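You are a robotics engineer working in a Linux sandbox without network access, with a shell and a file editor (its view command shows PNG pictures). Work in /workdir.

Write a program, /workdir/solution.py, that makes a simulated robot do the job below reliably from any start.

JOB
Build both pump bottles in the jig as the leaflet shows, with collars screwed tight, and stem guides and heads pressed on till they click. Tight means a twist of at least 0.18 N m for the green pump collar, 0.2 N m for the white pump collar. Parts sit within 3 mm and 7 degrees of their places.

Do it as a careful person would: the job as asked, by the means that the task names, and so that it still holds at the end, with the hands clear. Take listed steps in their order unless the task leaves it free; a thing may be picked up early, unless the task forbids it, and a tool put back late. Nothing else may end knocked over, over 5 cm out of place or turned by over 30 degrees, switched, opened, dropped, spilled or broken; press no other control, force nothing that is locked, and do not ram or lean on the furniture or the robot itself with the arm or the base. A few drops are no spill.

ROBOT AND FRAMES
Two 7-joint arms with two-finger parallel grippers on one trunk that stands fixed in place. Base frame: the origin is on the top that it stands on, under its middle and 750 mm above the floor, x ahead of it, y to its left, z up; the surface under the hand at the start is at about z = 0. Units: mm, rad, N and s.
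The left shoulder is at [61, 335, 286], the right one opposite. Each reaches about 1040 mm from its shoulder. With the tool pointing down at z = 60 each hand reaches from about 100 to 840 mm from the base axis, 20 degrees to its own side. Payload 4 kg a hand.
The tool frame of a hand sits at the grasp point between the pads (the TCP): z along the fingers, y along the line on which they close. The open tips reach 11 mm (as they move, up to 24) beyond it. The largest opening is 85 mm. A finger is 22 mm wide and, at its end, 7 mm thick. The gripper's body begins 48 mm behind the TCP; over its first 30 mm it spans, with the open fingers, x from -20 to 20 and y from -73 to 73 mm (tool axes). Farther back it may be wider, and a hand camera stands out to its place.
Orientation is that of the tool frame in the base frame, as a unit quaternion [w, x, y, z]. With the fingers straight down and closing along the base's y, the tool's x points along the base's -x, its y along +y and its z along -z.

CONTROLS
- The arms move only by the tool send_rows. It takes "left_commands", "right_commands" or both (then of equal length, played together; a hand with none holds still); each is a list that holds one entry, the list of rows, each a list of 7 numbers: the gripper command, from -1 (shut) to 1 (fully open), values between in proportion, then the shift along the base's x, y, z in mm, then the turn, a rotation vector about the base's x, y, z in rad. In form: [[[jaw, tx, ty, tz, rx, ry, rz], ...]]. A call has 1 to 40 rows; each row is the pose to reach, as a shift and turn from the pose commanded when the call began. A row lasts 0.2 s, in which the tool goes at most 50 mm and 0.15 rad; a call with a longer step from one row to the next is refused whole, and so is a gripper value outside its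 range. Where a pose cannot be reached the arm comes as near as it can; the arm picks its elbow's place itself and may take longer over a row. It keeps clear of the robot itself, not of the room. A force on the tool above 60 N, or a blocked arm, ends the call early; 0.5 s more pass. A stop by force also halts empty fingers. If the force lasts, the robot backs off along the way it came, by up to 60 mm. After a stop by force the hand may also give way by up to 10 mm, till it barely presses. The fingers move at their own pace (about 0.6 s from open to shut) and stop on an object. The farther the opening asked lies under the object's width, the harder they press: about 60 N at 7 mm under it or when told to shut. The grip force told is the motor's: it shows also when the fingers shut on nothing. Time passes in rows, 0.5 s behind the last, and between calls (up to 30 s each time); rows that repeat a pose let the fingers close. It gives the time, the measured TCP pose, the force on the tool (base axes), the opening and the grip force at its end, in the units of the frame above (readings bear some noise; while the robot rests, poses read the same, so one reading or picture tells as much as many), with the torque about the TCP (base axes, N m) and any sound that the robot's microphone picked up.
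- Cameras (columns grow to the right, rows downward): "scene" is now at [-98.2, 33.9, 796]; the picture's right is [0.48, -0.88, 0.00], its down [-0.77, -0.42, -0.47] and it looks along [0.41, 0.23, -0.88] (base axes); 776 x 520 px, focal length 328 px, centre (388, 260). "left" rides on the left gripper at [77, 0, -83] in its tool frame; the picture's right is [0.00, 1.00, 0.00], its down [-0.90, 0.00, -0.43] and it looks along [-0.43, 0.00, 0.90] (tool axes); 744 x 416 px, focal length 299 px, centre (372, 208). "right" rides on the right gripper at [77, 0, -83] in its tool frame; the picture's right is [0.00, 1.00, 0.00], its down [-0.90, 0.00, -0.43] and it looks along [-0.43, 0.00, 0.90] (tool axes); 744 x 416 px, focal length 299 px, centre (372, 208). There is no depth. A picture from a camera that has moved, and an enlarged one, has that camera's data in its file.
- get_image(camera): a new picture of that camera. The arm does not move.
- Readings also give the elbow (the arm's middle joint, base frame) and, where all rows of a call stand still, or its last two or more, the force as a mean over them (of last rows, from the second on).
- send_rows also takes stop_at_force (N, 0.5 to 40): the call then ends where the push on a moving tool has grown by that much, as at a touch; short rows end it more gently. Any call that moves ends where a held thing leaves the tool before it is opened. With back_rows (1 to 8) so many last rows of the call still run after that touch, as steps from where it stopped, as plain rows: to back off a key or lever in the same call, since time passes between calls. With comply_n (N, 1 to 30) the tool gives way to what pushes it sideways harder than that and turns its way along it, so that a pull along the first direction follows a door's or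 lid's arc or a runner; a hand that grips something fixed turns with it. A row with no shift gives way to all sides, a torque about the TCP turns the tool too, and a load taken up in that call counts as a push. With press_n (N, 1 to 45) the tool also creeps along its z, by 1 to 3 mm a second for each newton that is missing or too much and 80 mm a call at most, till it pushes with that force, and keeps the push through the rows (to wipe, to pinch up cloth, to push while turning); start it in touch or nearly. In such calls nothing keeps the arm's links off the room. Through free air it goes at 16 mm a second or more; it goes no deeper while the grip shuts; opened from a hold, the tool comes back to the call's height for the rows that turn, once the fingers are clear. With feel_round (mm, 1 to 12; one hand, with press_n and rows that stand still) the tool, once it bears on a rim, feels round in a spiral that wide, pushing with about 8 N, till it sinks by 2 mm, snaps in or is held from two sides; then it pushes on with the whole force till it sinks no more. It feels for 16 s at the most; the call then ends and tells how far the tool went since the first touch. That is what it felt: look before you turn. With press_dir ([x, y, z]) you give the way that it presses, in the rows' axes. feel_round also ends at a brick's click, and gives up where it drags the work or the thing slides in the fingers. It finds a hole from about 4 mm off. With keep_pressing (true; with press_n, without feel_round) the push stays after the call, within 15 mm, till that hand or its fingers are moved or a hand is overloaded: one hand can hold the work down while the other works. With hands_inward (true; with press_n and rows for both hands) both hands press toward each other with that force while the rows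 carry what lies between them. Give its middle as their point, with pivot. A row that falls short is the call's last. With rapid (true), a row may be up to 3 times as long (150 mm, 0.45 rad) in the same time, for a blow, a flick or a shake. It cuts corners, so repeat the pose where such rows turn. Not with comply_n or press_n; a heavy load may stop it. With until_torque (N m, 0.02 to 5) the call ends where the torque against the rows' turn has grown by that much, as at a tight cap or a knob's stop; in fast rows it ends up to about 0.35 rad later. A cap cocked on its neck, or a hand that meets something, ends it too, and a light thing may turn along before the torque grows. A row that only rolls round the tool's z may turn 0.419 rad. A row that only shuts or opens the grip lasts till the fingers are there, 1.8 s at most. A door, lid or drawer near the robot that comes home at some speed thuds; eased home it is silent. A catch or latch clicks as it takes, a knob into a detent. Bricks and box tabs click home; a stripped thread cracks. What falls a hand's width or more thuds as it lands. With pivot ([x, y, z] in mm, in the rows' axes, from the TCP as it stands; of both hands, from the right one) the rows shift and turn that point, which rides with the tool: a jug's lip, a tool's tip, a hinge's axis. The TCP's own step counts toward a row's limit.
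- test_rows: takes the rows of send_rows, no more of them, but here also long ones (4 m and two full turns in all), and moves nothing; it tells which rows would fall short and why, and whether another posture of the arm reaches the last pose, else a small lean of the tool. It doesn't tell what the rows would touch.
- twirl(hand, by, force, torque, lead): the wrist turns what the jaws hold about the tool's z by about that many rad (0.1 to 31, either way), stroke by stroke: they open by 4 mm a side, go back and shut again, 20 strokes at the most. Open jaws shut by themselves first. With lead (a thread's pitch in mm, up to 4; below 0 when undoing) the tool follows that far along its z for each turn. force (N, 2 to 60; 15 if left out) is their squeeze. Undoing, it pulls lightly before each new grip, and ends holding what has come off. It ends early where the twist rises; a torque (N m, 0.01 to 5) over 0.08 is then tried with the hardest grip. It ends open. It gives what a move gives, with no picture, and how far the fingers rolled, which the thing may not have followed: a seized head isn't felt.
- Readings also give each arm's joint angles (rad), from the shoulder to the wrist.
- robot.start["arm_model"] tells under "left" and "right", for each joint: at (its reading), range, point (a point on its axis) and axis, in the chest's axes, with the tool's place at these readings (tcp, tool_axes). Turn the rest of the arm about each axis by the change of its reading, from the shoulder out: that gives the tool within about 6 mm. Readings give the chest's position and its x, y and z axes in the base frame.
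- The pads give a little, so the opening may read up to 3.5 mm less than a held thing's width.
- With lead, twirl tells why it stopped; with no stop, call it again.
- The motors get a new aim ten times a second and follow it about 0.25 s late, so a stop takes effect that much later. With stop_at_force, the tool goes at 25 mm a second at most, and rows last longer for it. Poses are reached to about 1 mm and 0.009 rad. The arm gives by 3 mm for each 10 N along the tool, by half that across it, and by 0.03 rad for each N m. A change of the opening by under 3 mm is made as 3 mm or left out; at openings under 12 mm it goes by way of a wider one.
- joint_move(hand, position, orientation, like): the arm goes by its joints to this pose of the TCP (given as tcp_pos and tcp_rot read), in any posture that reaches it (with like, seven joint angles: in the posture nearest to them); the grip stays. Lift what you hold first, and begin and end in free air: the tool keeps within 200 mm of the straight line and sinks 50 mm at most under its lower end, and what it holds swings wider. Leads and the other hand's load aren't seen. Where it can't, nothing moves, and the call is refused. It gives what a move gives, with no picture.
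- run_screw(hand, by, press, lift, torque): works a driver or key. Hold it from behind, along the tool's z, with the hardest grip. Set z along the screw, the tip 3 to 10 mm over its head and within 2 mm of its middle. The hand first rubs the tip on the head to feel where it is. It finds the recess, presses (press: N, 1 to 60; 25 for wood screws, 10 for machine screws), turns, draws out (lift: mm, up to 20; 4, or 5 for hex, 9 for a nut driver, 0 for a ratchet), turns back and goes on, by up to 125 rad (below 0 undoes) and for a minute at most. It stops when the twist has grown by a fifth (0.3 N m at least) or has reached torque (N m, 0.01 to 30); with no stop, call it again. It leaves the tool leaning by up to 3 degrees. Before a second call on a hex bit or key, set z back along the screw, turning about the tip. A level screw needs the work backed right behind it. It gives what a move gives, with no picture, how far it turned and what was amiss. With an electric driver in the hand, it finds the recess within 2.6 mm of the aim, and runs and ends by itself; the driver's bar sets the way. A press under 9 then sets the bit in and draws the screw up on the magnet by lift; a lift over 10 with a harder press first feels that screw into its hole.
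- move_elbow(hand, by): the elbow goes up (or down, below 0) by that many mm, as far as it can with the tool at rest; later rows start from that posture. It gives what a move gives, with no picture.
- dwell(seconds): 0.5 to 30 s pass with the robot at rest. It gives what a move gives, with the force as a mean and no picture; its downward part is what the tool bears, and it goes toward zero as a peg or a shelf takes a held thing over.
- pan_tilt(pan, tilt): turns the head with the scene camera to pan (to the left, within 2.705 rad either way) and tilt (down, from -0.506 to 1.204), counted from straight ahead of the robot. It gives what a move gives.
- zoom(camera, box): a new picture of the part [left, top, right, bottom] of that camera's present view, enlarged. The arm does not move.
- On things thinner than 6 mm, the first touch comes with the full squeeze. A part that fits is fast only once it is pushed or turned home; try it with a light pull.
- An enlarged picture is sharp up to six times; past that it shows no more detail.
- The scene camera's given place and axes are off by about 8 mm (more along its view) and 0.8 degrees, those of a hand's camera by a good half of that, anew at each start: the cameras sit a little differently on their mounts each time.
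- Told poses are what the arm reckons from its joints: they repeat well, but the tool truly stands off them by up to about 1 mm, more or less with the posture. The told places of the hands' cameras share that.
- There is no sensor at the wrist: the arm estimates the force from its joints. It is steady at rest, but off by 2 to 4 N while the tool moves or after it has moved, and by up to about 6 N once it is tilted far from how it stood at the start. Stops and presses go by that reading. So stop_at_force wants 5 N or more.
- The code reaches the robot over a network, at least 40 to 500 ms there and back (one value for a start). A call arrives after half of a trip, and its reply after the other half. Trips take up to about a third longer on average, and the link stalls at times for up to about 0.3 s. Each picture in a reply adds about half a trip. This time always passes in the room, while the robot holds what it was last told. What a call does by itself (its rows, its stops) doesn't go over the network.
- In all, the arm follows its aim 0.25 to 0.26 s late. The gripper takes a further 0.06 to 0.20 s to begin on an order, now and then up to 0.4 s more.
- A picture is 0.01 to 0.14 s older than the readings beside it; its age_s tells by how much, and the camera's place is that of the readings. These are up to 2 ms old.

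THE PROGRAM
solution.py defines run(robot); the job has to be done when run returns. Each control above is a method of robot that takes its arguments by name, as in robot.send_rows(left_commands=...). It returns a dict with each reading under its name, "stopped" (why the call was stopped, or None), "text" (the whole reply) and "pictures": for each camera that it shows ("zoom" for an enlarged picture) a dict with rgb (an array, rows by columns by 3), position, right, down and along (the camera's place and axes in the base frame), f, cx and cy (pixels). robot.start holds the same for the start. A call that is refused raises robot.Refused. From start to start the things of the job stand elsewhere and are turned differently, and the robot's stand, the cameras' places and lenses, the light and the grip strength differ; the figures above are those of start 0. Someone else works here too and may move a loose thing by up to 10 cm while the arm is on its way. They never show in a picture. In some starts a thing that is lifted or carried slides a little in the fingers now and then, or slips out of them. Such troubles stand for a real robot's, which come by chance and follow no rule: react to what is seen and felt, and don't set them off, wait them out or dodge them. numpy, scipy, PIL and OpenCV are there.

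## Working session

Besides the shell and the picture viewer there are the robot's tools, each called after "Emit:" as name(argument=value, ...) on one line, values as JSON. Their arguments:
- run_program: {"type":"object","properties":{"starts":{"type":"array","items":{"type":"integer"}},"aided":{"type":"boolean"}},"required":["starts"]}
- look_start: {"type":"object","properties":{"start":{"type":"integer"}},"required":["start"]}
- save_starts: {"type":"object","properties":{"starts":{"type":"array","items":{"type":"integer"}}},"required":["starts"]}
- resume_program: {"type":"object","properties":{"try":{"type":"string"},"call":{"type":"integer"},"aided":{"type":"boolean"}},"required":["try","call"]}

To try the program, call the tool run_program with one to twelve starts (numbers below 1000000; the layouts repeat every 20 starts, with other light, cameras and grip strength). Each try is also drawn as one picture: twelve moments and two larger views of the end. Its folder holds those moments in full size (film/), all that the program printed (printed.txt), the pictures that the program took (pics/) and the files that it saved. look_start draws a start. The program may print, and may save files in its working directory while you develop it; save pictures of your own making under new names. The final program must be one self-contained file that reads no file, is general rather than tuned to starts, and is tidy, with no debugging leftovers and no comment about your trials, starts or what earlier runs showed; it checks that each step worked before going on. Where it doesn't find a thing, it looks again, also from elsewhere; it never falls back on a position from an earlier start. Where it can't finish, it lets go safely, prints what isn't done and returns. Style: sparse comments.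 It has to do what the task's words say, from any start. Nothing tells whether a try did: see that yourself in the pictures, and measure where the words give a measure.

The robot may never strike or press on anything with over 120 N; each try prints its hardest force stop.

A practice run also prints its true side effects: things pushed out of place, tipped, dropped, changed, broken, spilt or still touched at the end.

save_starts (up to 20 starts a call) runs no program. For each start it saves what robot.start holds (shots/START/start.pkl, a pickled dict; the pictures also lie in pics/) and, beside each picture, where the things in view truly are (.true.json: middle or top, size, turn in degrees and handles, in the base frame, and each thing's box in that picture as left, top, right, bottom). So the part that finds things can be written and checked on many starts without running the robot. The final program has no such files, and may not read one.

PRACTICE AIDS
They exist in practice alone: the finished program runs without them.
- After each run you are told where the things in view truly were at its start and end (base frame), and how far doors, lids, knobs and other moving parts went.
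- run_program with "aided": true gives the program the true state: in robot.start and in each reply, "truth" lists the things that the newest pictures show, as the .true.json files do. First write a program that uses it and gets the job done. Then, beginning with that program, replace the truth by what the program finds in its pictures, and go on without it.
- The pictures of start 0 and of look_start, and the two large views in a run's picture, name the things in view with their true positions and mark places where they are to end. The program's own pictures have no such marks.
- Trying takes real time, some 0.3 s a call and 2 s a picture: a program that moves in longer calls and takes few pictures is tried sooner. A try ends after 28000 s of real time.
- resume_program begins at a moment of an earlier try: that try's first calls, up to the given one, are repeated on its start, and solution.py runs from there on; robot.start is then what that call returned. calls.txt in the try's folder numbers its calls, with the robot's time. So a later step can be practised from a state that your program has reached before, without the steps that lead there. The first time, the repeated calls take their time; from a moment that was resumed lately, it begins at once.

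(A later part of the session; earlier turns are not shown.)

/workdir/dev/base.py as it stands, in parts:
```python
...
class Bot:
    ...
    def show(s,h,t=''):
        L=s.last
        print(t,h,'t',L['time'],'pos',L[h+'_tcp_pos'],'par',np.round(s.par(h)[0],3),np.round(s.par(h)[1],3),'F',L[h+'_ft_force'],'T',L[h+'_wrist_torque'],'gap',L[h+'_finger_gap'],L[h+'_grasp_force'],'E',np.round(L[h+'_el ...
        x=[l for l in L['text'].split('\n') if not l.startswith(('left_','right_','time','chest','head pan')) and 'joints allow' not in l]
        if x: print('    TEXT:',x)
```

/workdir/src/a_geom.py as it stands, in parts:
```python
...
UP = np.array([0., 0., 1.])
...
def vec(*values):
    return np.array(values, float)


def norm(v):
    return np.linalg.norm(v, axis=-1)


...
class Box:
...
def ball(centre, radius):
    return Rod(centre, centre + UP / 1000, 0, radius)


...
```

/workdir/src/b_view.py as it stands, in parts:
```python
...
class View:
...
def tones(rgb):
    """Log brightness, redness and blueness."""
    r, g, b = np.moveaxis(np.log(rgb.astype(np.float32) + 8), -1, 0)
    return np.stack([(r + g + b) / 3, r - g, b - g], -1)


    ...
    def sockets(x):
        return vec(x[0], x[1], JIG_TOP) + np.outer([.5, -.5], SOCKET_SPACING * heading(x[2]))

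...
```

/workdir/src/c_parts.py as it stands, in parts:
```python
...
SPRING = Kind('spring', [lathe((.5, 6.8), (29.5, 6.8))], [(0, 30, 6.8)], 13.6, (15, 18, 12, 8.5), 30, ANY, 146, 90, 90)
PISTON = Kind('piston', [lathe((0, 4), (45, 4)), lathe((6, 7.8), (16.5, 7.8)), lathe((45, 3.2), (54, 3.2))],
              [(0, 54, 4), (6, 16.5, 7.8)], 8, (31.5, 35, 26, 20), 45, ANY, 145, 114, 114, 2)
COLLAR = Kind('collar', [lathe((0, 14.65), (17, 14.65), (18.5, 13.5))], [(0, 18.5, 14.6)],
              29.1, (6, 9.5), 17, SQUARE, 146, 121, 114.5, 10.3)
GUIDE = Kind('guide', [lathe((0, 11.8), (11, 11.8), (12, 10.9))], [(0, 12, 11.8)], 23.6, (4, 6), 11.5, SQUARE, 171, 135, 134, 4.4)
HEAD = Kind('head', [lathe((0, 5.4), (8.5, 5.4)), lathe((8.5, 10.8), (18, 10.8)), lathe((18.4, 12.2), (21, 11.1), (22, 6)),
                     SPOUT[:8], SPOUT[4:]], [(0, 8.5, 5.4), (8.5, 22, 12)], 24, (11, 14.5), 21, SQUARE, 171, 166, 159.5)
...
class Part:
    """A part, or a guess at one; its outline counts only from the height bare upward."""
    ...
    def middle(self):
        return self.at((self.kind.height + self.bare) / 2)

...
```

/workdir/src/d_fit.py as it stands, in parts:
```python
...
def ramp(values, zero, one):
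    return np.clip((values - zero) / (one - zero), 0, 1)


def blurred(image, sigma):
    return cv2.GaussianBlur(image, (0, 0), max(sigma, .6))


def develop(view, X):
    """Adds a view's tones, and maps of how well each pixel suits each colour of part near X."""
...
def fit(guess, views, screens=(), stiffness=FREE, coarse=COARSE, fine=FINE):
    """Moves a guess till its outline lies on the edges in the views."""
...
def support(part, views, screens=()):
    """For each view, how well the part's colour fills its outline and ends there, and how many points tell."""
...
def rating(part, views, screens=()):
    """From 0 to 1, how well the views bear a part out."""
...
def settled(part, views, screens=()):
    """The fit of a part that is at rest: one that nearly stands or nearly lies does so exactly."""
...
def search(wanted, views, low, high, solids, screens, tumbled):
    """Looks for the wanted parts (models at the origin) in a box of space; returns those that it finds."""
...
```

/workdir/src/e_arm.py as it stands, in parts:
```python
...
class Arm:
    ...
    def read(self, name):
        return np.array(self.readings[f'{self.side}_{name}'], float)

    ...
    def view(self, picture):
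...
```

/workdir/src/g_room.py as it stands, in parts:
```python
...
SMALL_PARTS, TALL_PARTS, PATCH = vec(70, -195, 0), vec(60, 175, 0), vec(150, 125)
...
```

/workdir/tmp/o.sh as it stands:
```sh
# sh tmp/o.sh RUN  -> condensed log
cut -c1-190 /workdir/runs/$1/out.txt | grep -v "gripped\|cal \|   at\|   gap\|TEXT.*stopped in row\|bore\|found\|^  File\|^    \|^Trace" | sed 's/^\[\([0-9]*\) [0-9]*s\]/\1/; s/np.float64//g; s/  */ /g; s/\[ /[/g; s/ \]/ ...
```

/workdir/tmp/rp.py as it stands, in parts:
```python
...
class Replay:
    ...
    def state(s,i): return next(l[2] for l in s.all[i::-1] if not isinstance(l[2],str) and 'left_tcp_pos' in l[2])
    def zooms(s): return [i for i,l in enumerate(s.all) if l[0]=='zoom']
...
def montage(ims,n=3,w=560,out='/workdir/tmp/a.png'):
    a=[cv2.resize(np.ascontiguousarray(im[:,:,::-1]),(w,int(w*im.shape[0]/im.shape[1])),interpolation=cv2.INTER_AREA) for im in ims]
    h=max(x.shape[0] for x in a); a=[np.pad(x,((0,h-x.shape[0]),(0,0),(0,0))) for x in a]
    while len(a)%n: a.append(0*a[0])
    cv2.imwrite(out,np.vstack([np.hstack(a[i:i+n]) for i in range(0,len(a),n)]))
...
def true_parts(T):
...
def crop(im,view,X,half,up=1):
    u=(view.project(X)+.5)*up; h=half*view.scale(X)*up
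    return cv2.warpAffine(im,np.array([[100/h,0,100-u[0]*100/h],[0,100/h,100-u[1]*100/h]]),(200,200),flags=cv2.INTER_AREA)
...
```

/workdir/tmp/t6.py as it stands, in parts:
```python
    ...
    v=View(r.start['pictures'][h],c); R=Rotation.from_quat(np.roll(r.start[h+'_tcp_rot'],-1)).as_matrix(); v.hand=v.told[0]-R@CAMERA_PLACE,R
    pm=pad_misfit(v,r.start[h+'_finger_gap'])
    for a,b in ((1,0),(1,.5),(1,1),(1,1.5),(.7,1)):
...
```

View /workdir/tmp/a.png

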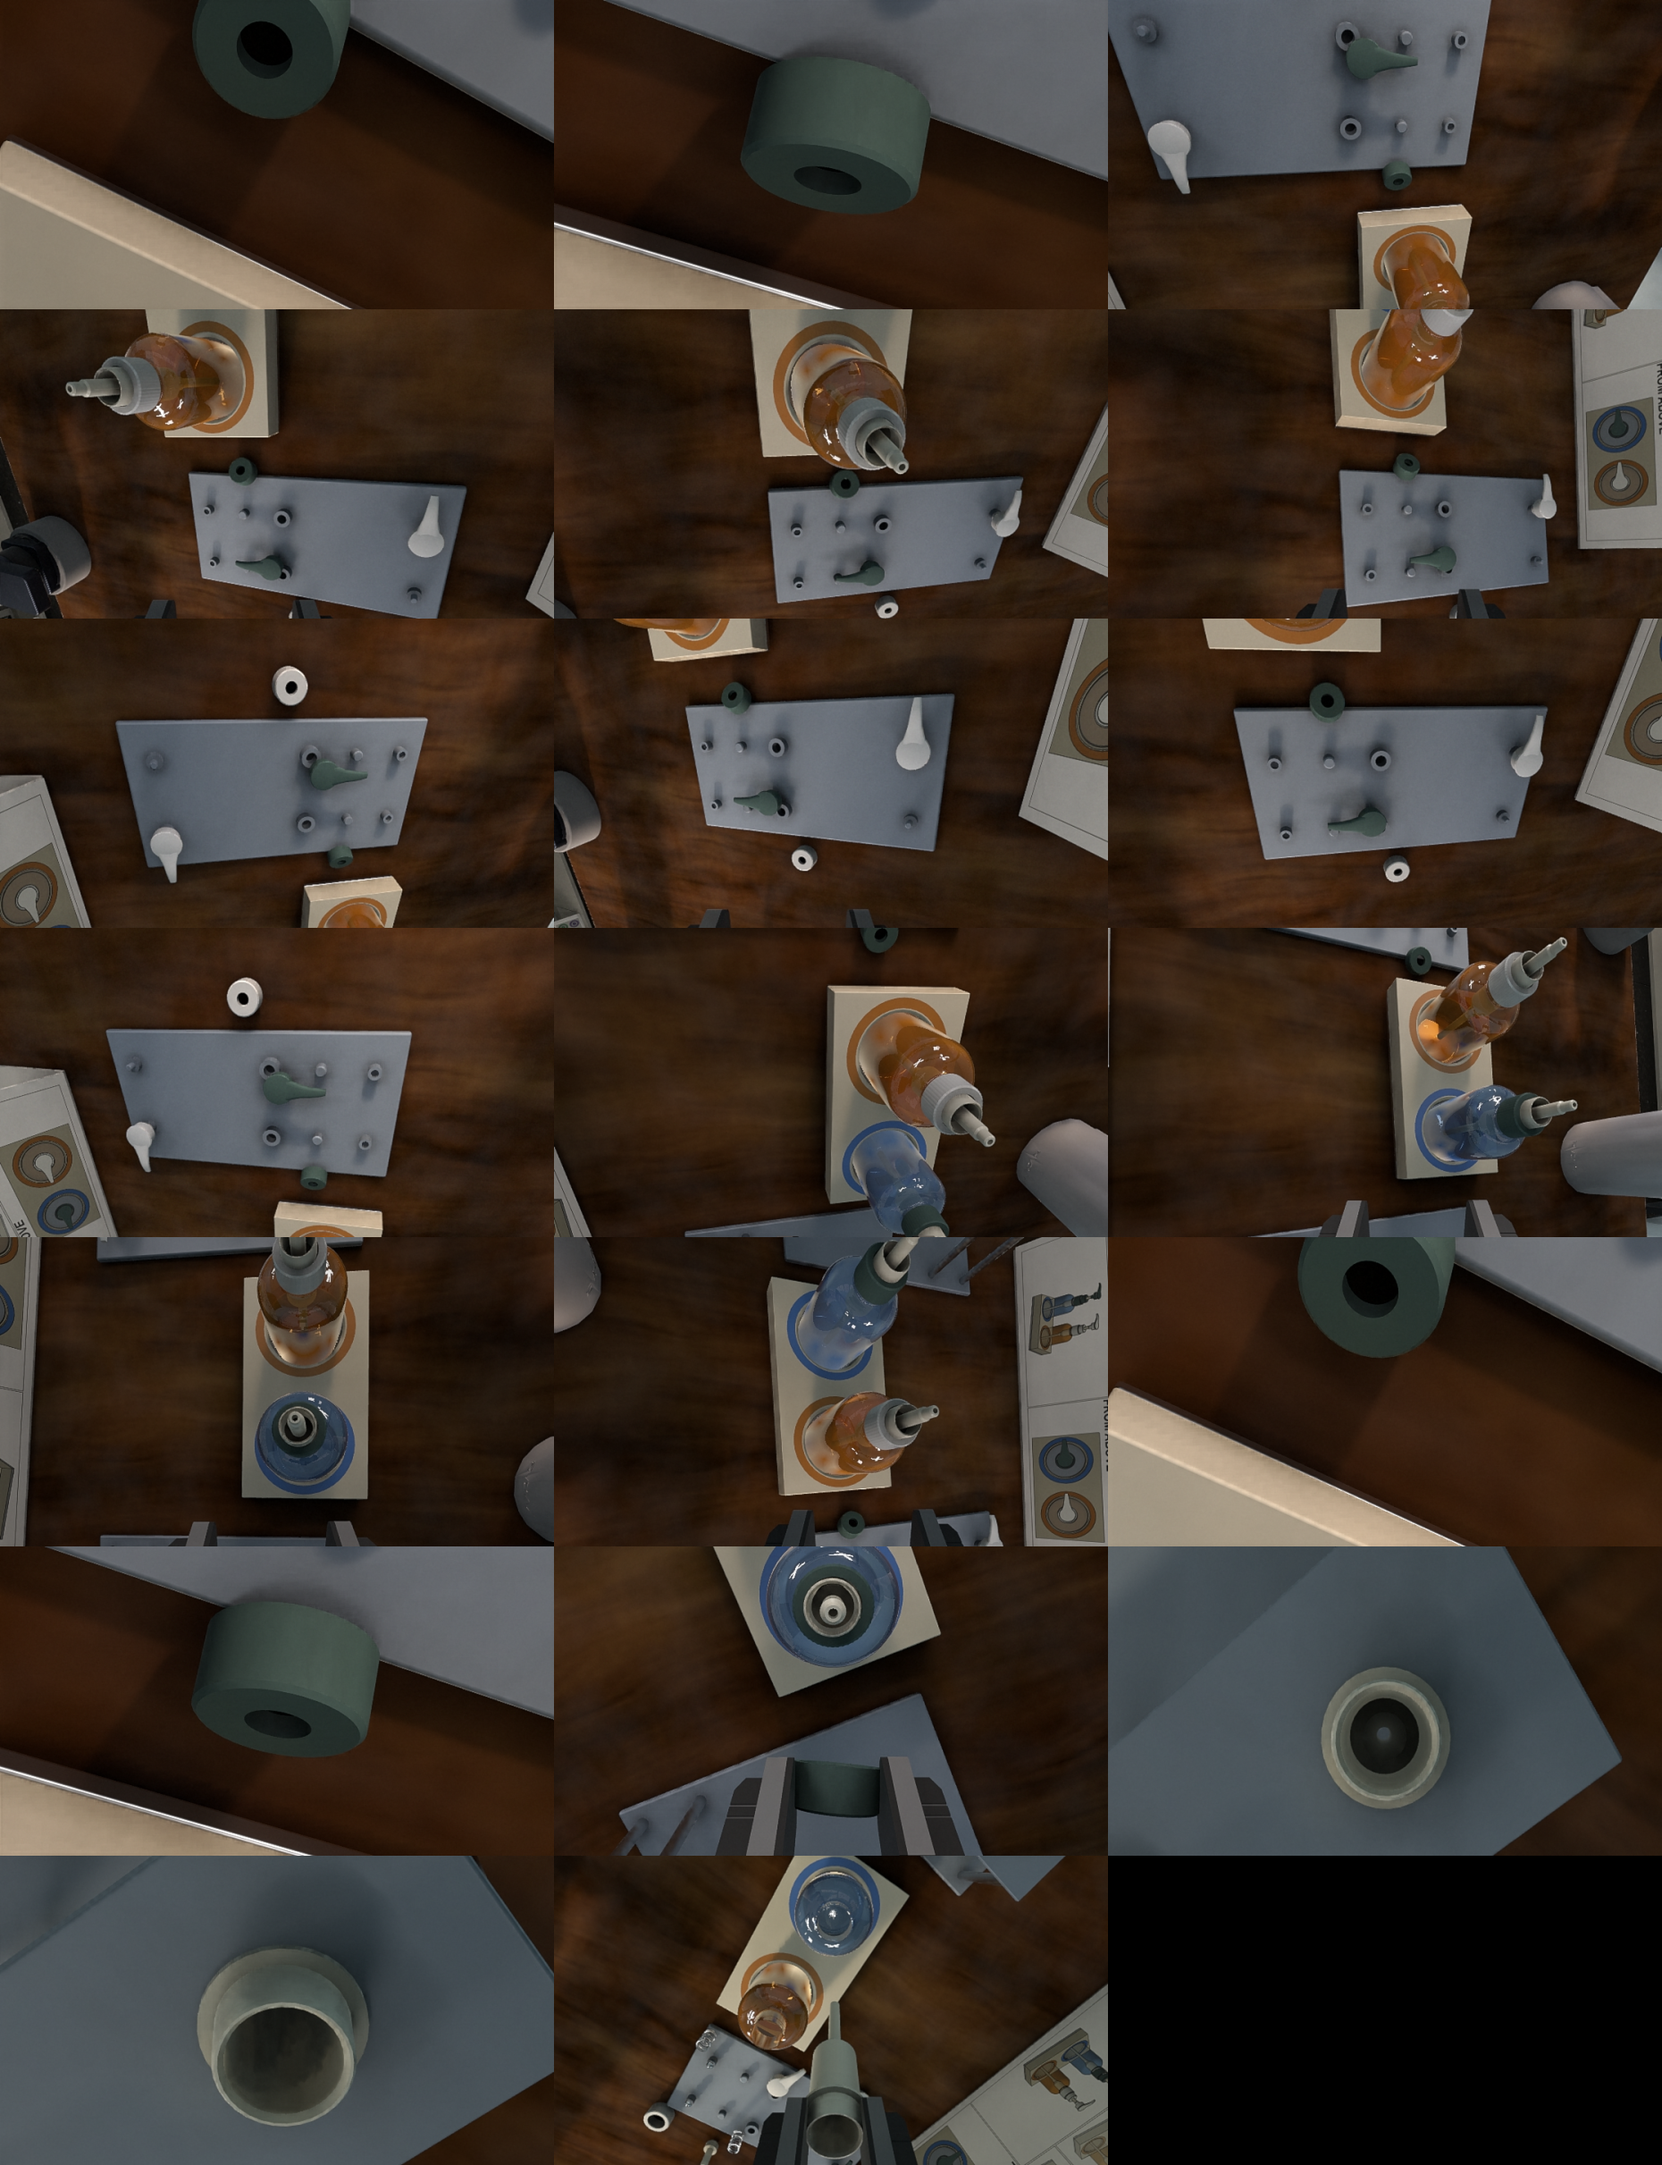

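```bash
cd /workdir && ls runs/024_start9/pics | wc -l; cat > tmp/mv.py <<'PY'
# python3 -m tmp.mv RUN regex : when things moved
from tmp.rp import *
r=Replay(sys.argv[1]); last={}
for i,l in enumerate(r.all):
    if isinstance(l[2],str): continue
    for t in l[2].get('truth') or []:
        if re.search(sys.argv[2],t['name']):
            v=(*t['centre'],t['yaw'] or 0,t['tilt'] or 0); k=t['name']
            if k not in last or np.abs(np.subtract(v,last[k][1])).max()>1.5: print(i,'(prev seen %s)'%(last[k][0] if k in last else None),k,v); last[k]=(i,v)
            last[k]=(i,last[k][1])
PY
python3 -m tmp.mv 024_start9 'parts board|white spout|jig'; python3 - <<'PY'
import pickle,collections
L=pickle.load(open('/workdir/runs/024_start9/log.pkl','rb'))
print(collections.Counter((l[0],tuple(l[2]['pictures']) if not isinstance(l[2],str) else 'ref') for l in L))
PY
sh tmp/o.sh 024_start9 | grep -v "stroke\|twists\|over\|in hand" | sed -n 22,75p | cut -c1-150
```

```text
276
0 (prev seen None) white spout head (452.0, 97.0, 23.0, -90.0, 0)
630 (prev seen 629) white spout head (458.0, 100.0, 22.0, -92.0, 10)
Counter({('send_rows', ()): 405, ('zoom', ('zoom',)): 135, ('joint_move', ()): 115, ('dwell', ()): 24, ('start', ('scene', 'right', 'left')): 1})
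116 take chamber left slant 0.00 32.6 [428.72 489.4 13.31] [-0. -0. 1.] [-0.3 -0.47 -1.09 0. -0. -0.] 0.81
123 sight [0.2 0.3 0.] 0.87 [278.48 204.17]
127 felt [0.16 0.12 15.28] False [-0.8 1.6 4.8]
135 check chamber [0.77 -0.01 -1.7 0.02 -0.01 -0.] [0.92 0.91]
135 plan 2.0602063239200015
140 take ball left slant 0.00 21.8 [251.53 25.39 13.03] [0. 0. 1.] [0.88 -0.3 -0.07 -0. 0. 0.] 0.82
147 sight [0. -0.1 0.] 0.87 [276.96 298.61]
151 felt [0.29 0.06 142.92] False [-0.9 0.6 4.1]
159 check ball [0.38 -0.71 -1.88 0.02 -0.01 -0.] [0.75 0.87]
159 plan 2.689978638920539
165 take ball right slant 0.00 21.8 [251.6 84.73 13.28] [0. 0. 1.] [0.95 -0.96 0.18 -0. 0. 0.] 0.69
172 sight [-0.4 -0.6 0.] 0.88 [278.85 203.56]
176 felt [0.04 -0.25 143.14] False [0.9 1.2 -0.8]
183 check ball [-0.43 -0.12 -0.74 0.01 0.01 0.] [0.77 0.8]
183 plan 0.22799711908557987
188 take spring right slant 0.00 26.6 [229.98 58.26 3.47] [-0. 0. 1.] [-0.15 0.26 -3.48 0. -0. 0.] 0.63
195 sight [-1.3 -0.3 0.] 0.86 [276.04 297.6]
199 felt [-0.01 0.01 129.26] False [-0.5 0.9 -0.7]
206 check spring [0.44 -0.05 -1.46 0.02 -0.01 -0.] [0.83 0.86]
253 plan 0.16878820198387431
258 take spring right slant 0.00 26.6 [411.82 74.05 4.92] [0. -0. 1.] [0.46 0.5 -0.99 0. -0. -0.] 0.56
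266 sight [0.2 -0.3 0.] 0.89 [278.62 203.14]
270 felt [0.22 0.59 129.65] False [0. 2.4 -0.9]
277 check spring [-0.09 0.12 -0.22 0.01 -0.02 -0.] [0.78 0.9]
277 plan 0.1131246779368796
282 take piston right slant 0.00 21.0 [359.57 127.13 1.84] [0. 0. 1.] [0.48 0.5 1.15 -0. 0. 0.] 0.91
289 sight [-0.5 0.2 0.] 0.88 [275.99 297.76]
293 felt [-0.3 0.78 114.76] False [-0.4 0.9 4.]
299 check piston [-0.47 0.31 0.02 -0.01 -0.02 -0.] [0.93 0.76]
299 plan 0.2538277763851413
304 take piston right slant 0.00 21.0 [272.71 -12.86 1.05] [0. 0. 1.] [0.3 0.22 -0.47 -0. -0. 0.] 0.92
311 sight [-0.3 0.3 0.] 0.88 [278.23 203.56]
315 felt [0.17 0.34 114.1] False [-1.3 0.3 5.2]
321 check piston [-1. 0.75 -1.39 -0.02 -0.01 -0.] [0.91 0.68]
321 plan 0.28800331534189727
326 take green collar right slant 0.00 42.1 [371.29 24.98 5.85] [-0. -0. 1.] [0.02 0.3 -0.83 0. -0. 0.] 0.98
333 sight [0.4 -0.5 0.] 0.81 [275.91 297.56]
337 felt [-0.09 0.07 120.95] False [1.4 2.4 5.3]
343 check green collar [-0.21 0.05 -0.06 -0. -0.02 -0.] [0.89 0.99]
343 screw plan 3.0 left [0.34 0.72 0.61] [0.55 0.53 0. 2.06 -0.46 1.4 -0.3] [0. -0.2 0.98] [1.2 0.79 0. 1.03 0.08 1.14 -0.39] 0.7853981633974483
348 hold 55.8 10.4 [-1.5 -0.7 2.2] [0.37 0.4 0.55] [0.55 0.86 0.01 2.09 -0.52 1.08 -0.11]
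351 sight [-1.3 0.2 0.] 0.89 [274.4 297.81]
443 plan 0.3614195700314525
449 take white collar left slant 0.00 42.1 [371.47 85.13 5.74] [0. -0. 1.] [0.57 0.79 -0.95 0. 0. -0.] 0.87
456 sight [1.1 -0.4 0.] 0.81 [278.33 203.91]
460 felt [-0.33 0.24 121.34] True [-0.7 1.6 4.1]
466 check white collar [-0.23 -0.77 -0.47 0.01 -0.01 -0.] [0.8 0.92]
466 screw plan 2.6 left [-0.51 -0.61 0.61] [-1.4 0.46 0. 2.22 0.69 1.25 0.36] [0.04 0.19 0.98] [0.97 0.96 0.71 0.81 -0.55 1.71 0.09] 0.981747704246810
470 hold 56.9 18.8 [0.6 -1.9 4.1] [-0.4 -0.25 -0.15] [-1.41 0.84 0.01 2.27 0.85 0.93 0.04]
473 sight [-0.8 0. 0.] 0.8 [277.31 203.14]
589 plan 2.3292274583211796
595 take green guide left slant 0.20 36.6 [292.62 130.47 4.53] [0.14 -0.65 0.75] [0.55 0.63 -2.99 0.25 -0.03 -0.07] 0.78
595 TROUBLE the green guide has to be taken another way
622 plan 2.114517410647649
```

```bash
cd /workdir && cat > tmp/t3.py <<'PY'
from tmp.rp import *
rows=[]
for run in ('024_start15','024_start9','024_start19'):
    r=Replay(run); cmd={}
    for i,(n,k,rep) in enumerate(r.all):
        if isinstance(rep,str) or n=='zoom': continue
        if n=='joint_move': cmd[k['hand']]=vec(*k['position'])
        if n=='send_rows':
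            h='left' if 'left_commands' in k else 'right'; last=vec(*k[h+'_commands'][0][-1])
            if h not in cmd: continue
            m=vec(*rep[h+'_tcp_pos']); before=vec(*r.state(i-1)[h+'_tcp_pos'])
            if rep['stopped'] or 'press_n' in k: cmd[h]=m; continue
            e0=before-cmd[h]; cmd[h]=cmd[h]+last[1:4]
            rows.append((run,i,h,last[1:4],m-before,e0,m-cmd[h],len(k[h+'_commands'][0])))
for x in rows:
    if x[0]=='024_start15' and 92<x[1]<116: print(x[1],x[2][0],'cmd',x[3],'went',x[4],'err before',x[5],'after',x[6],x[7])
PY
python3 -m tmp.t3; sh tmp/o.sh 024_start121 | grep felt;  sh tmp/o.sh 024_start106 | grep felt
```

```text
93 l cmd [ -0.  -0. -79.] went [ -0.2   0.3 -79.6] err before [ 0.09 -0.32  0.02] after [-0.11 -0.02 -0.58] 4
94 l cmd [0.11 0.02 0.58] went [0.4 0.1 1.4] err before [-0.11 -0.02 -0.58] after [0.19 0.06 0.23] 2
96 l cmd [0. 0. 3.] went [ 0.1 -0.2  3.2] err before [0. 0. 0.] after [ 0.1 -0.2  0.2] 2
97 l cmd [-0.19  0.12 93.38] went [-0.4 -0.1 93.7] err before [ 0.1 -0.2  0.2] after [-0.11 -0.42  0.52] 5
98 l cmd [ 24.45 -38.99   9.48] went [ 24.5 -38.7   9.1] err before [-0.11 -0.42  0.52] after [-0.06 -0.13  0.14] 3
100 l cmd [-24.28  39.61  -9.67] went [-24.4  39.9  -9.2] err before [-0.06 -0.13  0.14] after [-0.18  0.16  0.6 ] 3
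101 l cmd [ -0.  -0. -79.] went [  0.3  -0.2 -80.1] err before [-0.18  0.16  0.6 ] after [ 0.12 -0.04 -0.5 ] 4
102 l cmd [-0.12  0.04  0.5 ] went [0.  0.1 0.9] err before [ 0.12 -0.04 -0.5 ] after [ 0.24  0.02 -0.09] 2
104 l cmd [0. 0. 3.] went [-0.7  0.4  3.1] err before [0. 0. 0.] after [-0.7  0.4  0.1] 2
105 l cmd [ 0.14  1.04 14.  ] went [-0.3  1.1 14. ] err before [-0.7  0.4  0.1] after [-1.14  0.46  0.1 ] 2
106 l cmd [ 1.14 -0.46 -0.1 ] went [ 1.4 -0.6 -0.1] err before [-1.14  0.46  0.1 ] after [-0.88  0.31  0.11] 2
108 l cmd [0. 0. 3.] went [-0.5  0.   2.9] err before [0. 0. 0.] after [-0.5  0.  -0.1] 2
109 l cmd [-2.18 -1.47 13.8 ] went [-2.7 -1.5 13.4] err before [-0.5  0.  -0.1] after [-1.02 -0.03 -0.5 ] 2
110 l cmd [1.02 0.03 0.5 ] went [ 1.  -0.1  0.6] err before [-1.02 -0.03 -0.5 ] after [-1.05 -0.17 -0.39] 2
112 l cmd [0. 0. 3.] went [-1.1  0.2  2.8] err before [0. 0. 0.] after [-1.1  0.2 -0.2] 2
113 l cmd [-1.52  1.7  14.1 ] went [-1.3  2.2 14.4] err before [-1.1  0.2 -0.2] after [-0.88  0.7   0.1 ] 2
114 l cmd [ 0.88 -0.7  -0.1 ] went [ 0.9 -1.3 -0.5] err before [-0.88  0.7   0.1 ] after [-0.85  0.1  -0.29] 2
54 felt [0.14 -0.43 6.13] False [-0.7 0.4 2.2]
75 felt [0.36 0.42 5.78] False [-0.2 -0.2 0.3]
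96 felt [1.06 -0.39 33.54] True [-0.7 -1. -0.2]
104 felt [0.69 -1.15 55.84] True [0.5 -0.8 1.]
108 felt [0.56 0.07 55.94] True [-0.6 0. 2.2]
112 felt [0.85 -0.25 55.84] True [0.7 -0.6 0.1]
116 felt [0.59 0.92 55.94] True [0.6 -0.1 2.]
120 felt [0.48 -0.73 15.84] False [-1. -0.3 5.4]
144 felt [0.34 0.29 15.86] True [1.5 -1. 1.]
167 felt [-0.21 0.15 142.45] False [0.7 -0.3 0.4]
191 felt [-0.87 -0.23 142.57] False [2.7 0.4 0.5]
214 felt [-0.35 0.29 129.48] False [2.1 0.1 -1.2]
53 felt [-0.69 0.15 7.75] False [0.2 -0.5 4.4]
75 felt [0.21 -0.73 26.96] True [0.8 -0.9 1.3]
83 felt [1.17 -0. 6.31] False [0.8 0. 5.4]
105 felt [0.35 0.6 15.93] False [0.4 0.4 4.5]
129 felt [0.62 -0.35 16.32] False [-1.8 -0.2 6.2]
153 felt [-0.01 -0.14 142.98] False [1. -0.9 1.7]
177 felt [-0.06 -0.05 142.92] False [-0.5 2. 0.4]
200 felt [0.28 -0.32 130.03] False [-0.1 0.2 0.8]
```

```bash
cd /workdir && cat > tmp/t3.py <<'PY'
from tmp.rp import *
import collections
G=collections.defaultdict(list)
for run in ('024_start15','024_start9','024_start19','024_start121','024_start106'):
    r=Replay(run)
    for i,(n,k,rep) in enumerate(r.all):
        if n=='send_rows' and not isinstance(rep,str):
            h='left' if 'left_commands' in k else 'right'; o=round((k[h+'_commands'][0][-1][0]+1)*42.5,1)
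            G[o].append((rep[h+'_finger_gap'],rep[h+'_grasp_force'],run[-3:]))
for o in sorted(G):
    a=np.array([x[:2] for x in G[o]]); print(o,len(a),'gap',np.percentile(a[:,0],[0,50,100]),'force',np.percentile(a[:,1],[0,50,100]))
r=Replay('024_start9'); z=r.zooms(); c=vec(413,74,21)
ims=[]
for i in z[4:8]:
    v=develop(r.view(i),vec(348,55,15)); ims.append(crop(v.rgb,v,c,45)); 
for i in z[4:8]:
    v=develop(r.view(i),vec(348,55,15)); ims.append(crop(np.uint8(255*v.maps['steel'])[...,None].repeat(3,2),v,c,45))
montage(ims,4,280)
V=[develop(r.view(i),vec(348,55,15)) for i in z[4:8]]
p=Part(SPRING,'steel',vec(412,74,6)); print(support(p,V),rating(p,V))
q=settled(fit(p,V),V); print(q.foot,q.R[:,2],rating(q,V))
PY
python3 -m tmp.t3; grep -n "found spring\|board" runs/024_start9/out.txt | head -20
```

```text
0.0 506 gap [ 0.  19.2 29.1] force [29.1 51.8 57.6]
18.0 12 gap [18.3  18.35 18.4 ] force [0.  0.  0.2]
18.8 32 gap [18.8 19.2 19.2] force [0.  0.1 0.2]
21.0 16 gap [21.1  21.15 21.2 ] force [0.  0.1 0.2]
21.8 32 gap [21.1 21.6 22. ] force [0.   0.05 0.1 ]
23.6 24 gap [23.   23.55 24.2 ] force [0.  0.1 0.2]
25.6 174 gap [28.4 29.1 29.2] force [15.8 20.1 27.5]
26.6 40 gap [26.  26.5 27.2] force [0.  0.1 0.2]
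29.6 32 gap [29.1  29.95 30.  ] force [0.  0.1 0.3]
32.6 36 gap [31.6 33.2 34. ] force [0.  0.  0.1]
33.6 6 gap [33.5  33.75 34.  ] force [0.   0.05 0.1 ]
34.0 36 gap [33.5 34.  34.4] force [0.  0.1 0.2]
36.6 15 gap [36.3 36.9 37.2] force [0.  0.  0.7]
37.0 48 gap [36.7  37.15 37.6 ] force [0.  0.  0.2]
39.1 12 gap [39.2 39.7 39.8] force [0.  0.1 0.1]
40.0 118 gap [39.2 40.4 40.6] force [0.  0.1 0.2]
42.1 16 gap [41.7 42.2 42.5] force [0.  0.  0.1]
53.0 4 gap [55.2 55.9 56.9] force [10.4 17.8 19.3]
85.0 16 gap [84.6 85.1 85.2] force [0.  0.  0.1]
(array([0.5 , 0.73, 0.22, 0.18]), array([41., 39., 45., 47.])) 0.4100915379822254
[411.3   73.81   6.66] [ 0. -0.  1.] 0.43182916194200516
6:[19 57s] board [350.65  60.69] 244.0 126.0 0.0
15:[19 57s] found spring [230.13  58.     6.95] [0. 0. 1.] 0.8
118:[253 589s] found spring [411.35  73.55   5.91] [0. 0. 1.] 0.46
```

View /workdir/tmp/a.png

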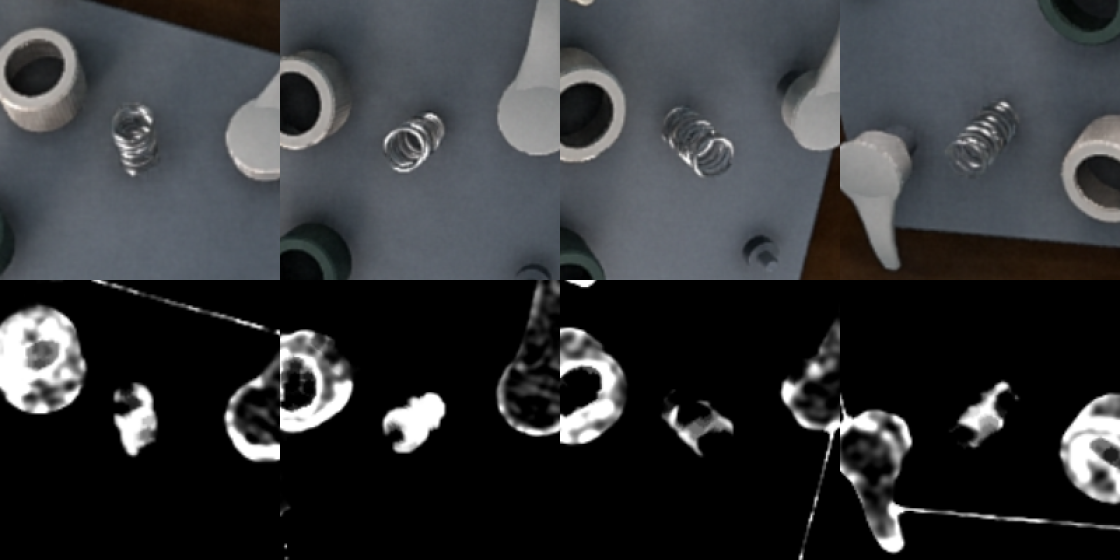

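```bash
cd /workdir && cat > tmp/t3.py <<'PY'
from tmp.rp import *
runs=sorted(glob.glob('runs/023_*'))+sorted(glob.glob('runs/024_*'))
def steel2(view,X):
    scale=view.scale(X); light=view.tones[...,0]
    k=2*int(1.5*scale+.5)+1
    disc=cv2.getStructuringElement(cv2.MORPH_ELLIPSE,(k,k))
    bright,red,blue=np.moveaxis(view.tones,-1,0)
    glint=cv2.morphologyEx(light,cv2.MORPH_TOPHAT,disc)*ramp(red-blue,.45,.25)
    big=cv2.getStructuringElement(cv2.MORPH_ELLIPSE,(2*int(2.5*scale)+1,)*2)
    return cv2.morphologyEx(blurred(ramp(glint,.07,.2),.3*scale),cv2.MORPH_CLOSE,big)
ims=[];ims2=[]
for run in runs:
    r=Replay(run); z=r.zooms(); r.view(z[0]); c=r.sockets.mean(0)*vec(1,1,0)+SMALL_PARTS+15*UP
    T=[t for t in true_parts(r.all[z[4]][2].get('truth') or []) + true_parts(r.all[z[5]][2].get('truth') or []) if t.kind is SPRING]
    V=[develop(r.view(i),c) for i in z[4:8]]
    seen=[]
    for t in T:
        if any(norm(t.middle()-s)<5 for s in seen): continue
        seen.append(t.middle())
        old=[v.maps['steel'] for v in V]; a=support(t,V)[0]
        for v in V: v.maps['steel']=steel2(v,c)
        b=support(t,V)[0]
        k=a.argmin(); v=V[k]
        ims.append(np.vstack([crop(x,v,t.middle(),30) for x in (v.rgb,np.uint8(255*old[k])[...,None].repeat(3,2),np.uint8(255*v.maps['steel'])[...,None].repeat(3,2))]))
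        for v,o in zip(V,old): v.maps['steel']=o
        print(run[-7:],t.t['tilt'],a,b)
montage(ims,16,100)
PY
python3 -m tmp.t3
```

```text
tart100 0 [0.94 0.85 0.17 0.74] [0.54 0.48 0.26 0.5 ]
tart100 0 [0.94 0.87 0.7  0.9 ] [0.9  0.73 0.67 0.73]
tart105 0 [1.   0.89 0.85 1.  ] [0.88 0.78 0.81 0.61]
tart105 0 [0.56 0.55 0.58 0.76] [0.59 0.45 0.55 0.52]
tart106 90 [0.66 0.67 0.66 0.62] [0.75 0.66 0.62 0.72]
tart106 0 [0.91 0.92 0.93 0.97] [0.91 0.89 0.77 0.9 ]
tart111 0 [0.67 0.82 0.77 0.79] [0.76 0.73 0.77 0.74]
tart111 90 [0.91 0.77 0.76 0.88] [0.85 0.59 0.61 0.82]
tart117 0 [0.87 0.87 0.89 0.98] [0.85 0.77 0.81 0.64]
tart117 0 [0.82 0.76 0.86 0.93] [0.79 0.61 0.58 0.62]
tart121 0 [0.67 0.58 0.53 0.66] [0.49 0.37 0.37 0.48]
tart121 90 [0.78 0.84 0.71 0.75] [0.64 0.41 0.26 0.71]
tart128 0 [0.95 0.89 0.76 0.95] [0.9  0.73 0.76 0.92]
tart128 90 [0.76 0.74 0.65 0.88] [0.77 0.67 0.75 0.9 ]
tart132 0 [0.63 0.61 0.74 0.65] [0.38 0.37 0.37 0.29]
tart132 90 [0.87 0.66 0.61 0.73] [0.68 0.32 0.5  0.5 ]
tart143 90 [0.78 0.73 0.7  0.72] [0.65 0.46 0.46 0.27]
tart143 0 [0.57 0.81 0.75 0.74] [0.38 0.41 0.42 0.35]
tart150 0 [0.93 0.8  0.73 0.72] [0.92 0.8  0.67 0.61]
tart150 90 [0.93 0.48 0.66 0.59] [0.89 0.52 0.55 0.47]
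tart100 0 [0.75 0.76 0.36 0.67] [0.37 0.49 0.22 0.4 ]
tart100 0 [0.8  0.85 0.82 0.89] [0.75 0.77 0.81 0.55]
tart106 90 [0.54 0.72 0.73 0.7 ] [0.61 0.69 0.73 0.69]
tart106 0 [0.85 0.92 0.95 0.81] [0.82 0.88 0.8  0.7 ]
tart121 0 [0.53 0.55 0.56 0.89] [0.37 0.36 0.41 0.28]
tart121 90 [0.72 0.79 0.76 0.72] [0.4  0.37 0.38 0.54]
start15 0 [0.76 0.73 0.75 0.7 ] [0.69 0.73 0.67 0.61]
start15 0 [0.2  0.65 0.77 0.38] [0.42 0.67 0.8  0.52]
start19 0 [0.62 0.82 0.69 0.83] [0.59 0.82 0.74 0.68]
start19 0 [0.7  0.77 0.76 0.75] [0.51 0.61 0.52 0.55]
_start9 0 [0.4  0.64 0.17 0.15] [0.42 0.64 0.47 0.38]
_start9 0 [0.64 0.74 0.68 0.65] [0.62 0.67 0.55 0.45]
```

```bash
cd /workdir && cat > tmp/t3.py <<'PY'
from tmp.rp import *
import tmp.rp as m
runs=(sorted(glob.glob('runs/023_*'))+sorted(glob.glob('runs/024_*')))[int(sys.argv[1])::2]
def steel2(view,X,lo,r0,r1):
    scale=view.scale(X)
    bright, red, blue = np.moveaxis(blurred(view.tones, .4 * scale), -1, 0)
    warm = red - blue
    green = ramp(-red - blue, .03, .11) * ramp(warm, .1, -.1)
    board = warm[(warm > -.36) & (warm < -.17) & (green < .1)]
    board = np.median(board) if board.size > warm.size / 20 else -.27
    light = view.tones[..., 0]
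    ripple = blurred(abs(light - cv2.medianBlur(np.uint8(light * 40), 2 * int(1.5 * scale + .5) + 1) / np.float32(40)), 1.2 * scale)
    pale = ramp(warm, board + lo, board + lo+.06) * ramp(warm, .35, .15) * (1 - green)
    disc = cv2.getStructuringElement(cv2.MORPH_ELLIPSE, (2 * int(2 * scale) + 1,) * 2)
    return cv2.morphologyEx(pale, cv2.MORPH_CLOSE, disc) * ramp(ripple, r0, r1)
for run in runs:
    r=Replay(run); z=r.zooms(); r.view(z[0]); c=r.sockets.mean(0)*vec(1,1,0)+SMALL_PARTS+15*UP
    T=true_parts(sum([r.all[i][2].get('truth') or [] for i in z[4:8]],[]))
    V=[develop(r.view(i),c) for i in z[4:8]]
    others=[s for t in T if t.kind in(COLLAR,GUIDE,HEAD,PISTON) for s in [ball(t.middle(),16)]]
    o=[]
    for par in ((.04,.012,.028),(0,.012,.028),(-.03,.016,.032)):
        for v in V: v.maps['steel']=steel2(v,c,*par)
        search([Part(SPRING,'steel')]*2,V,vec(*c[:2]-PATCH-45,1),vec(*c[:2]+PATCH+45,64),others+[Box(r.sockets.mean(0)*vec(1,1,.5),np.eye(3),(50.5,90.5,16))],[],False)
        S={tuple(t.middle().round()):0 for t in T if t.kind is SPRING}; false=0; err=0
        for p in search.found:
            d=[norm(p.middle()-k) for k in S]; k=list(S)[np.argmin(d)]
            if min(d)<4: S[k]=max(S[k],p.score)
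            elif min(d)>20: false=max(false,p.score)
        o.append('%s f%.2f'%(vec(*S.values()),false))
    print(run[-12:],*o)
PY
python3 -m tmp.t3 0 > tmp/o1.txt 2>&1 & python3 -m tmp.t3 1 > tmp/o2.txt 2>&1; wait; cat tmp/o1.txt tmp/o2.txt
```

```text
023_start100 [0.74 0.88] f0.52 [0.78 0.89] f0.31 [0.73 0.89] f0.26
023_start106 [0.62 0.93] f0.61 [0.61 0.89] f0.50 [0.61 0.86] f0.49
023_start117 [0.92 0.88] f0.53 [0.92 0.81] f0.26 [0.92 0.76] f0.38
023_start128 [0.91 0.73] f0.58 [0.91 0.74] f0.44 [0.91 0.72] f0.00
023_start143 [0.75 0.72] f0.29 [0.76 0.81] f0.31 [0.74 0.78] f0.21
024_start100 [0.72 0.87] f0.47 [0.77 0.87] f0.29 [0.72 0.87] f0.00
024_start121 [0.69 0.83] f0.00 [0.71 0.79] f0.00 [0.73 0.77] f0.00
/024_start19 [0.84 0.84] f0.48 [0.83 0.77] f0.49 [0.82 0.65] f0.28
023_start105 [0.98 0.68] f0.47 [0.98 0.85] f0.24 [0.98 0.82] f0.27
023_start111 [0.77 0.81] f0.29 [0.76 0.78] f0.34 [0.74 0.74] f0.33
023_start121 [0.7  0.82] f0.55 [0.66 0.76] f0.52 [0.63 0.75] f0.28
023_start132 [0.74 0.76] f0.17 [0.79 0.76] f0.17 [0.76 0.75] f0.00
023_start150 [0.87 0.74] f0.35 [0.9 0.7] f0.35 [0.9  0.67] f0.00
024_start106 [0.66 0.89] f0.49 [0.64 0.86] f0.49 [0.64 0.82] f0.33
/024_start15 [0.76 0.  ] f0.59 [0.77 0.68] f0.21 [0.8  0.68] f0.33
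s/024_start9 [0.   0.81] f0.39 [0.68 0.83] f0.37 [0.75 0.87] f0.32
```

```bash
cd /workdir && cat > tmp/t3.py <<'PY'
from tmp.rp import *
ims=[]
for run in ('024_start19','024_start9','024_start121','024_start106'):
    r=Replay(run); row=[]
    ids=[int(x) for x in re.findall(r'bore \[.*?\] (\d+)',open(r.dir+'/out.txt').read())]
    for k,i in enumerate(ids):
        v=r.view(i); c=r.sockets[k%2]*vec(1,1,0)+143*UP; row.append(crop(v.rgb,v,c,15)); print(run,i,v.eye-c)
    ims+=row+[0*row[0]]*(6-len(row))
montage(ims,6,220)
PY
python3 -m tmp.t3 | head -8
```

```text
024_start19 109 [  0.27  -2.32 242.95]
024_start19 132 [ -2.31  -3.77 245.37]
024_start19 155 [ -2.06  -5.15 130.42]
024_start19 179 [ -0.08  -1.05 130.46]
024_start19 202 [  1.12  -0.32 142.77]
024_start19 225 [ -0.48   0.8  143.22]
024_start9 110 [ -0.25  -0.06 239.29]
024_start9 134 [ -0.15  -2.63 241.39]
```

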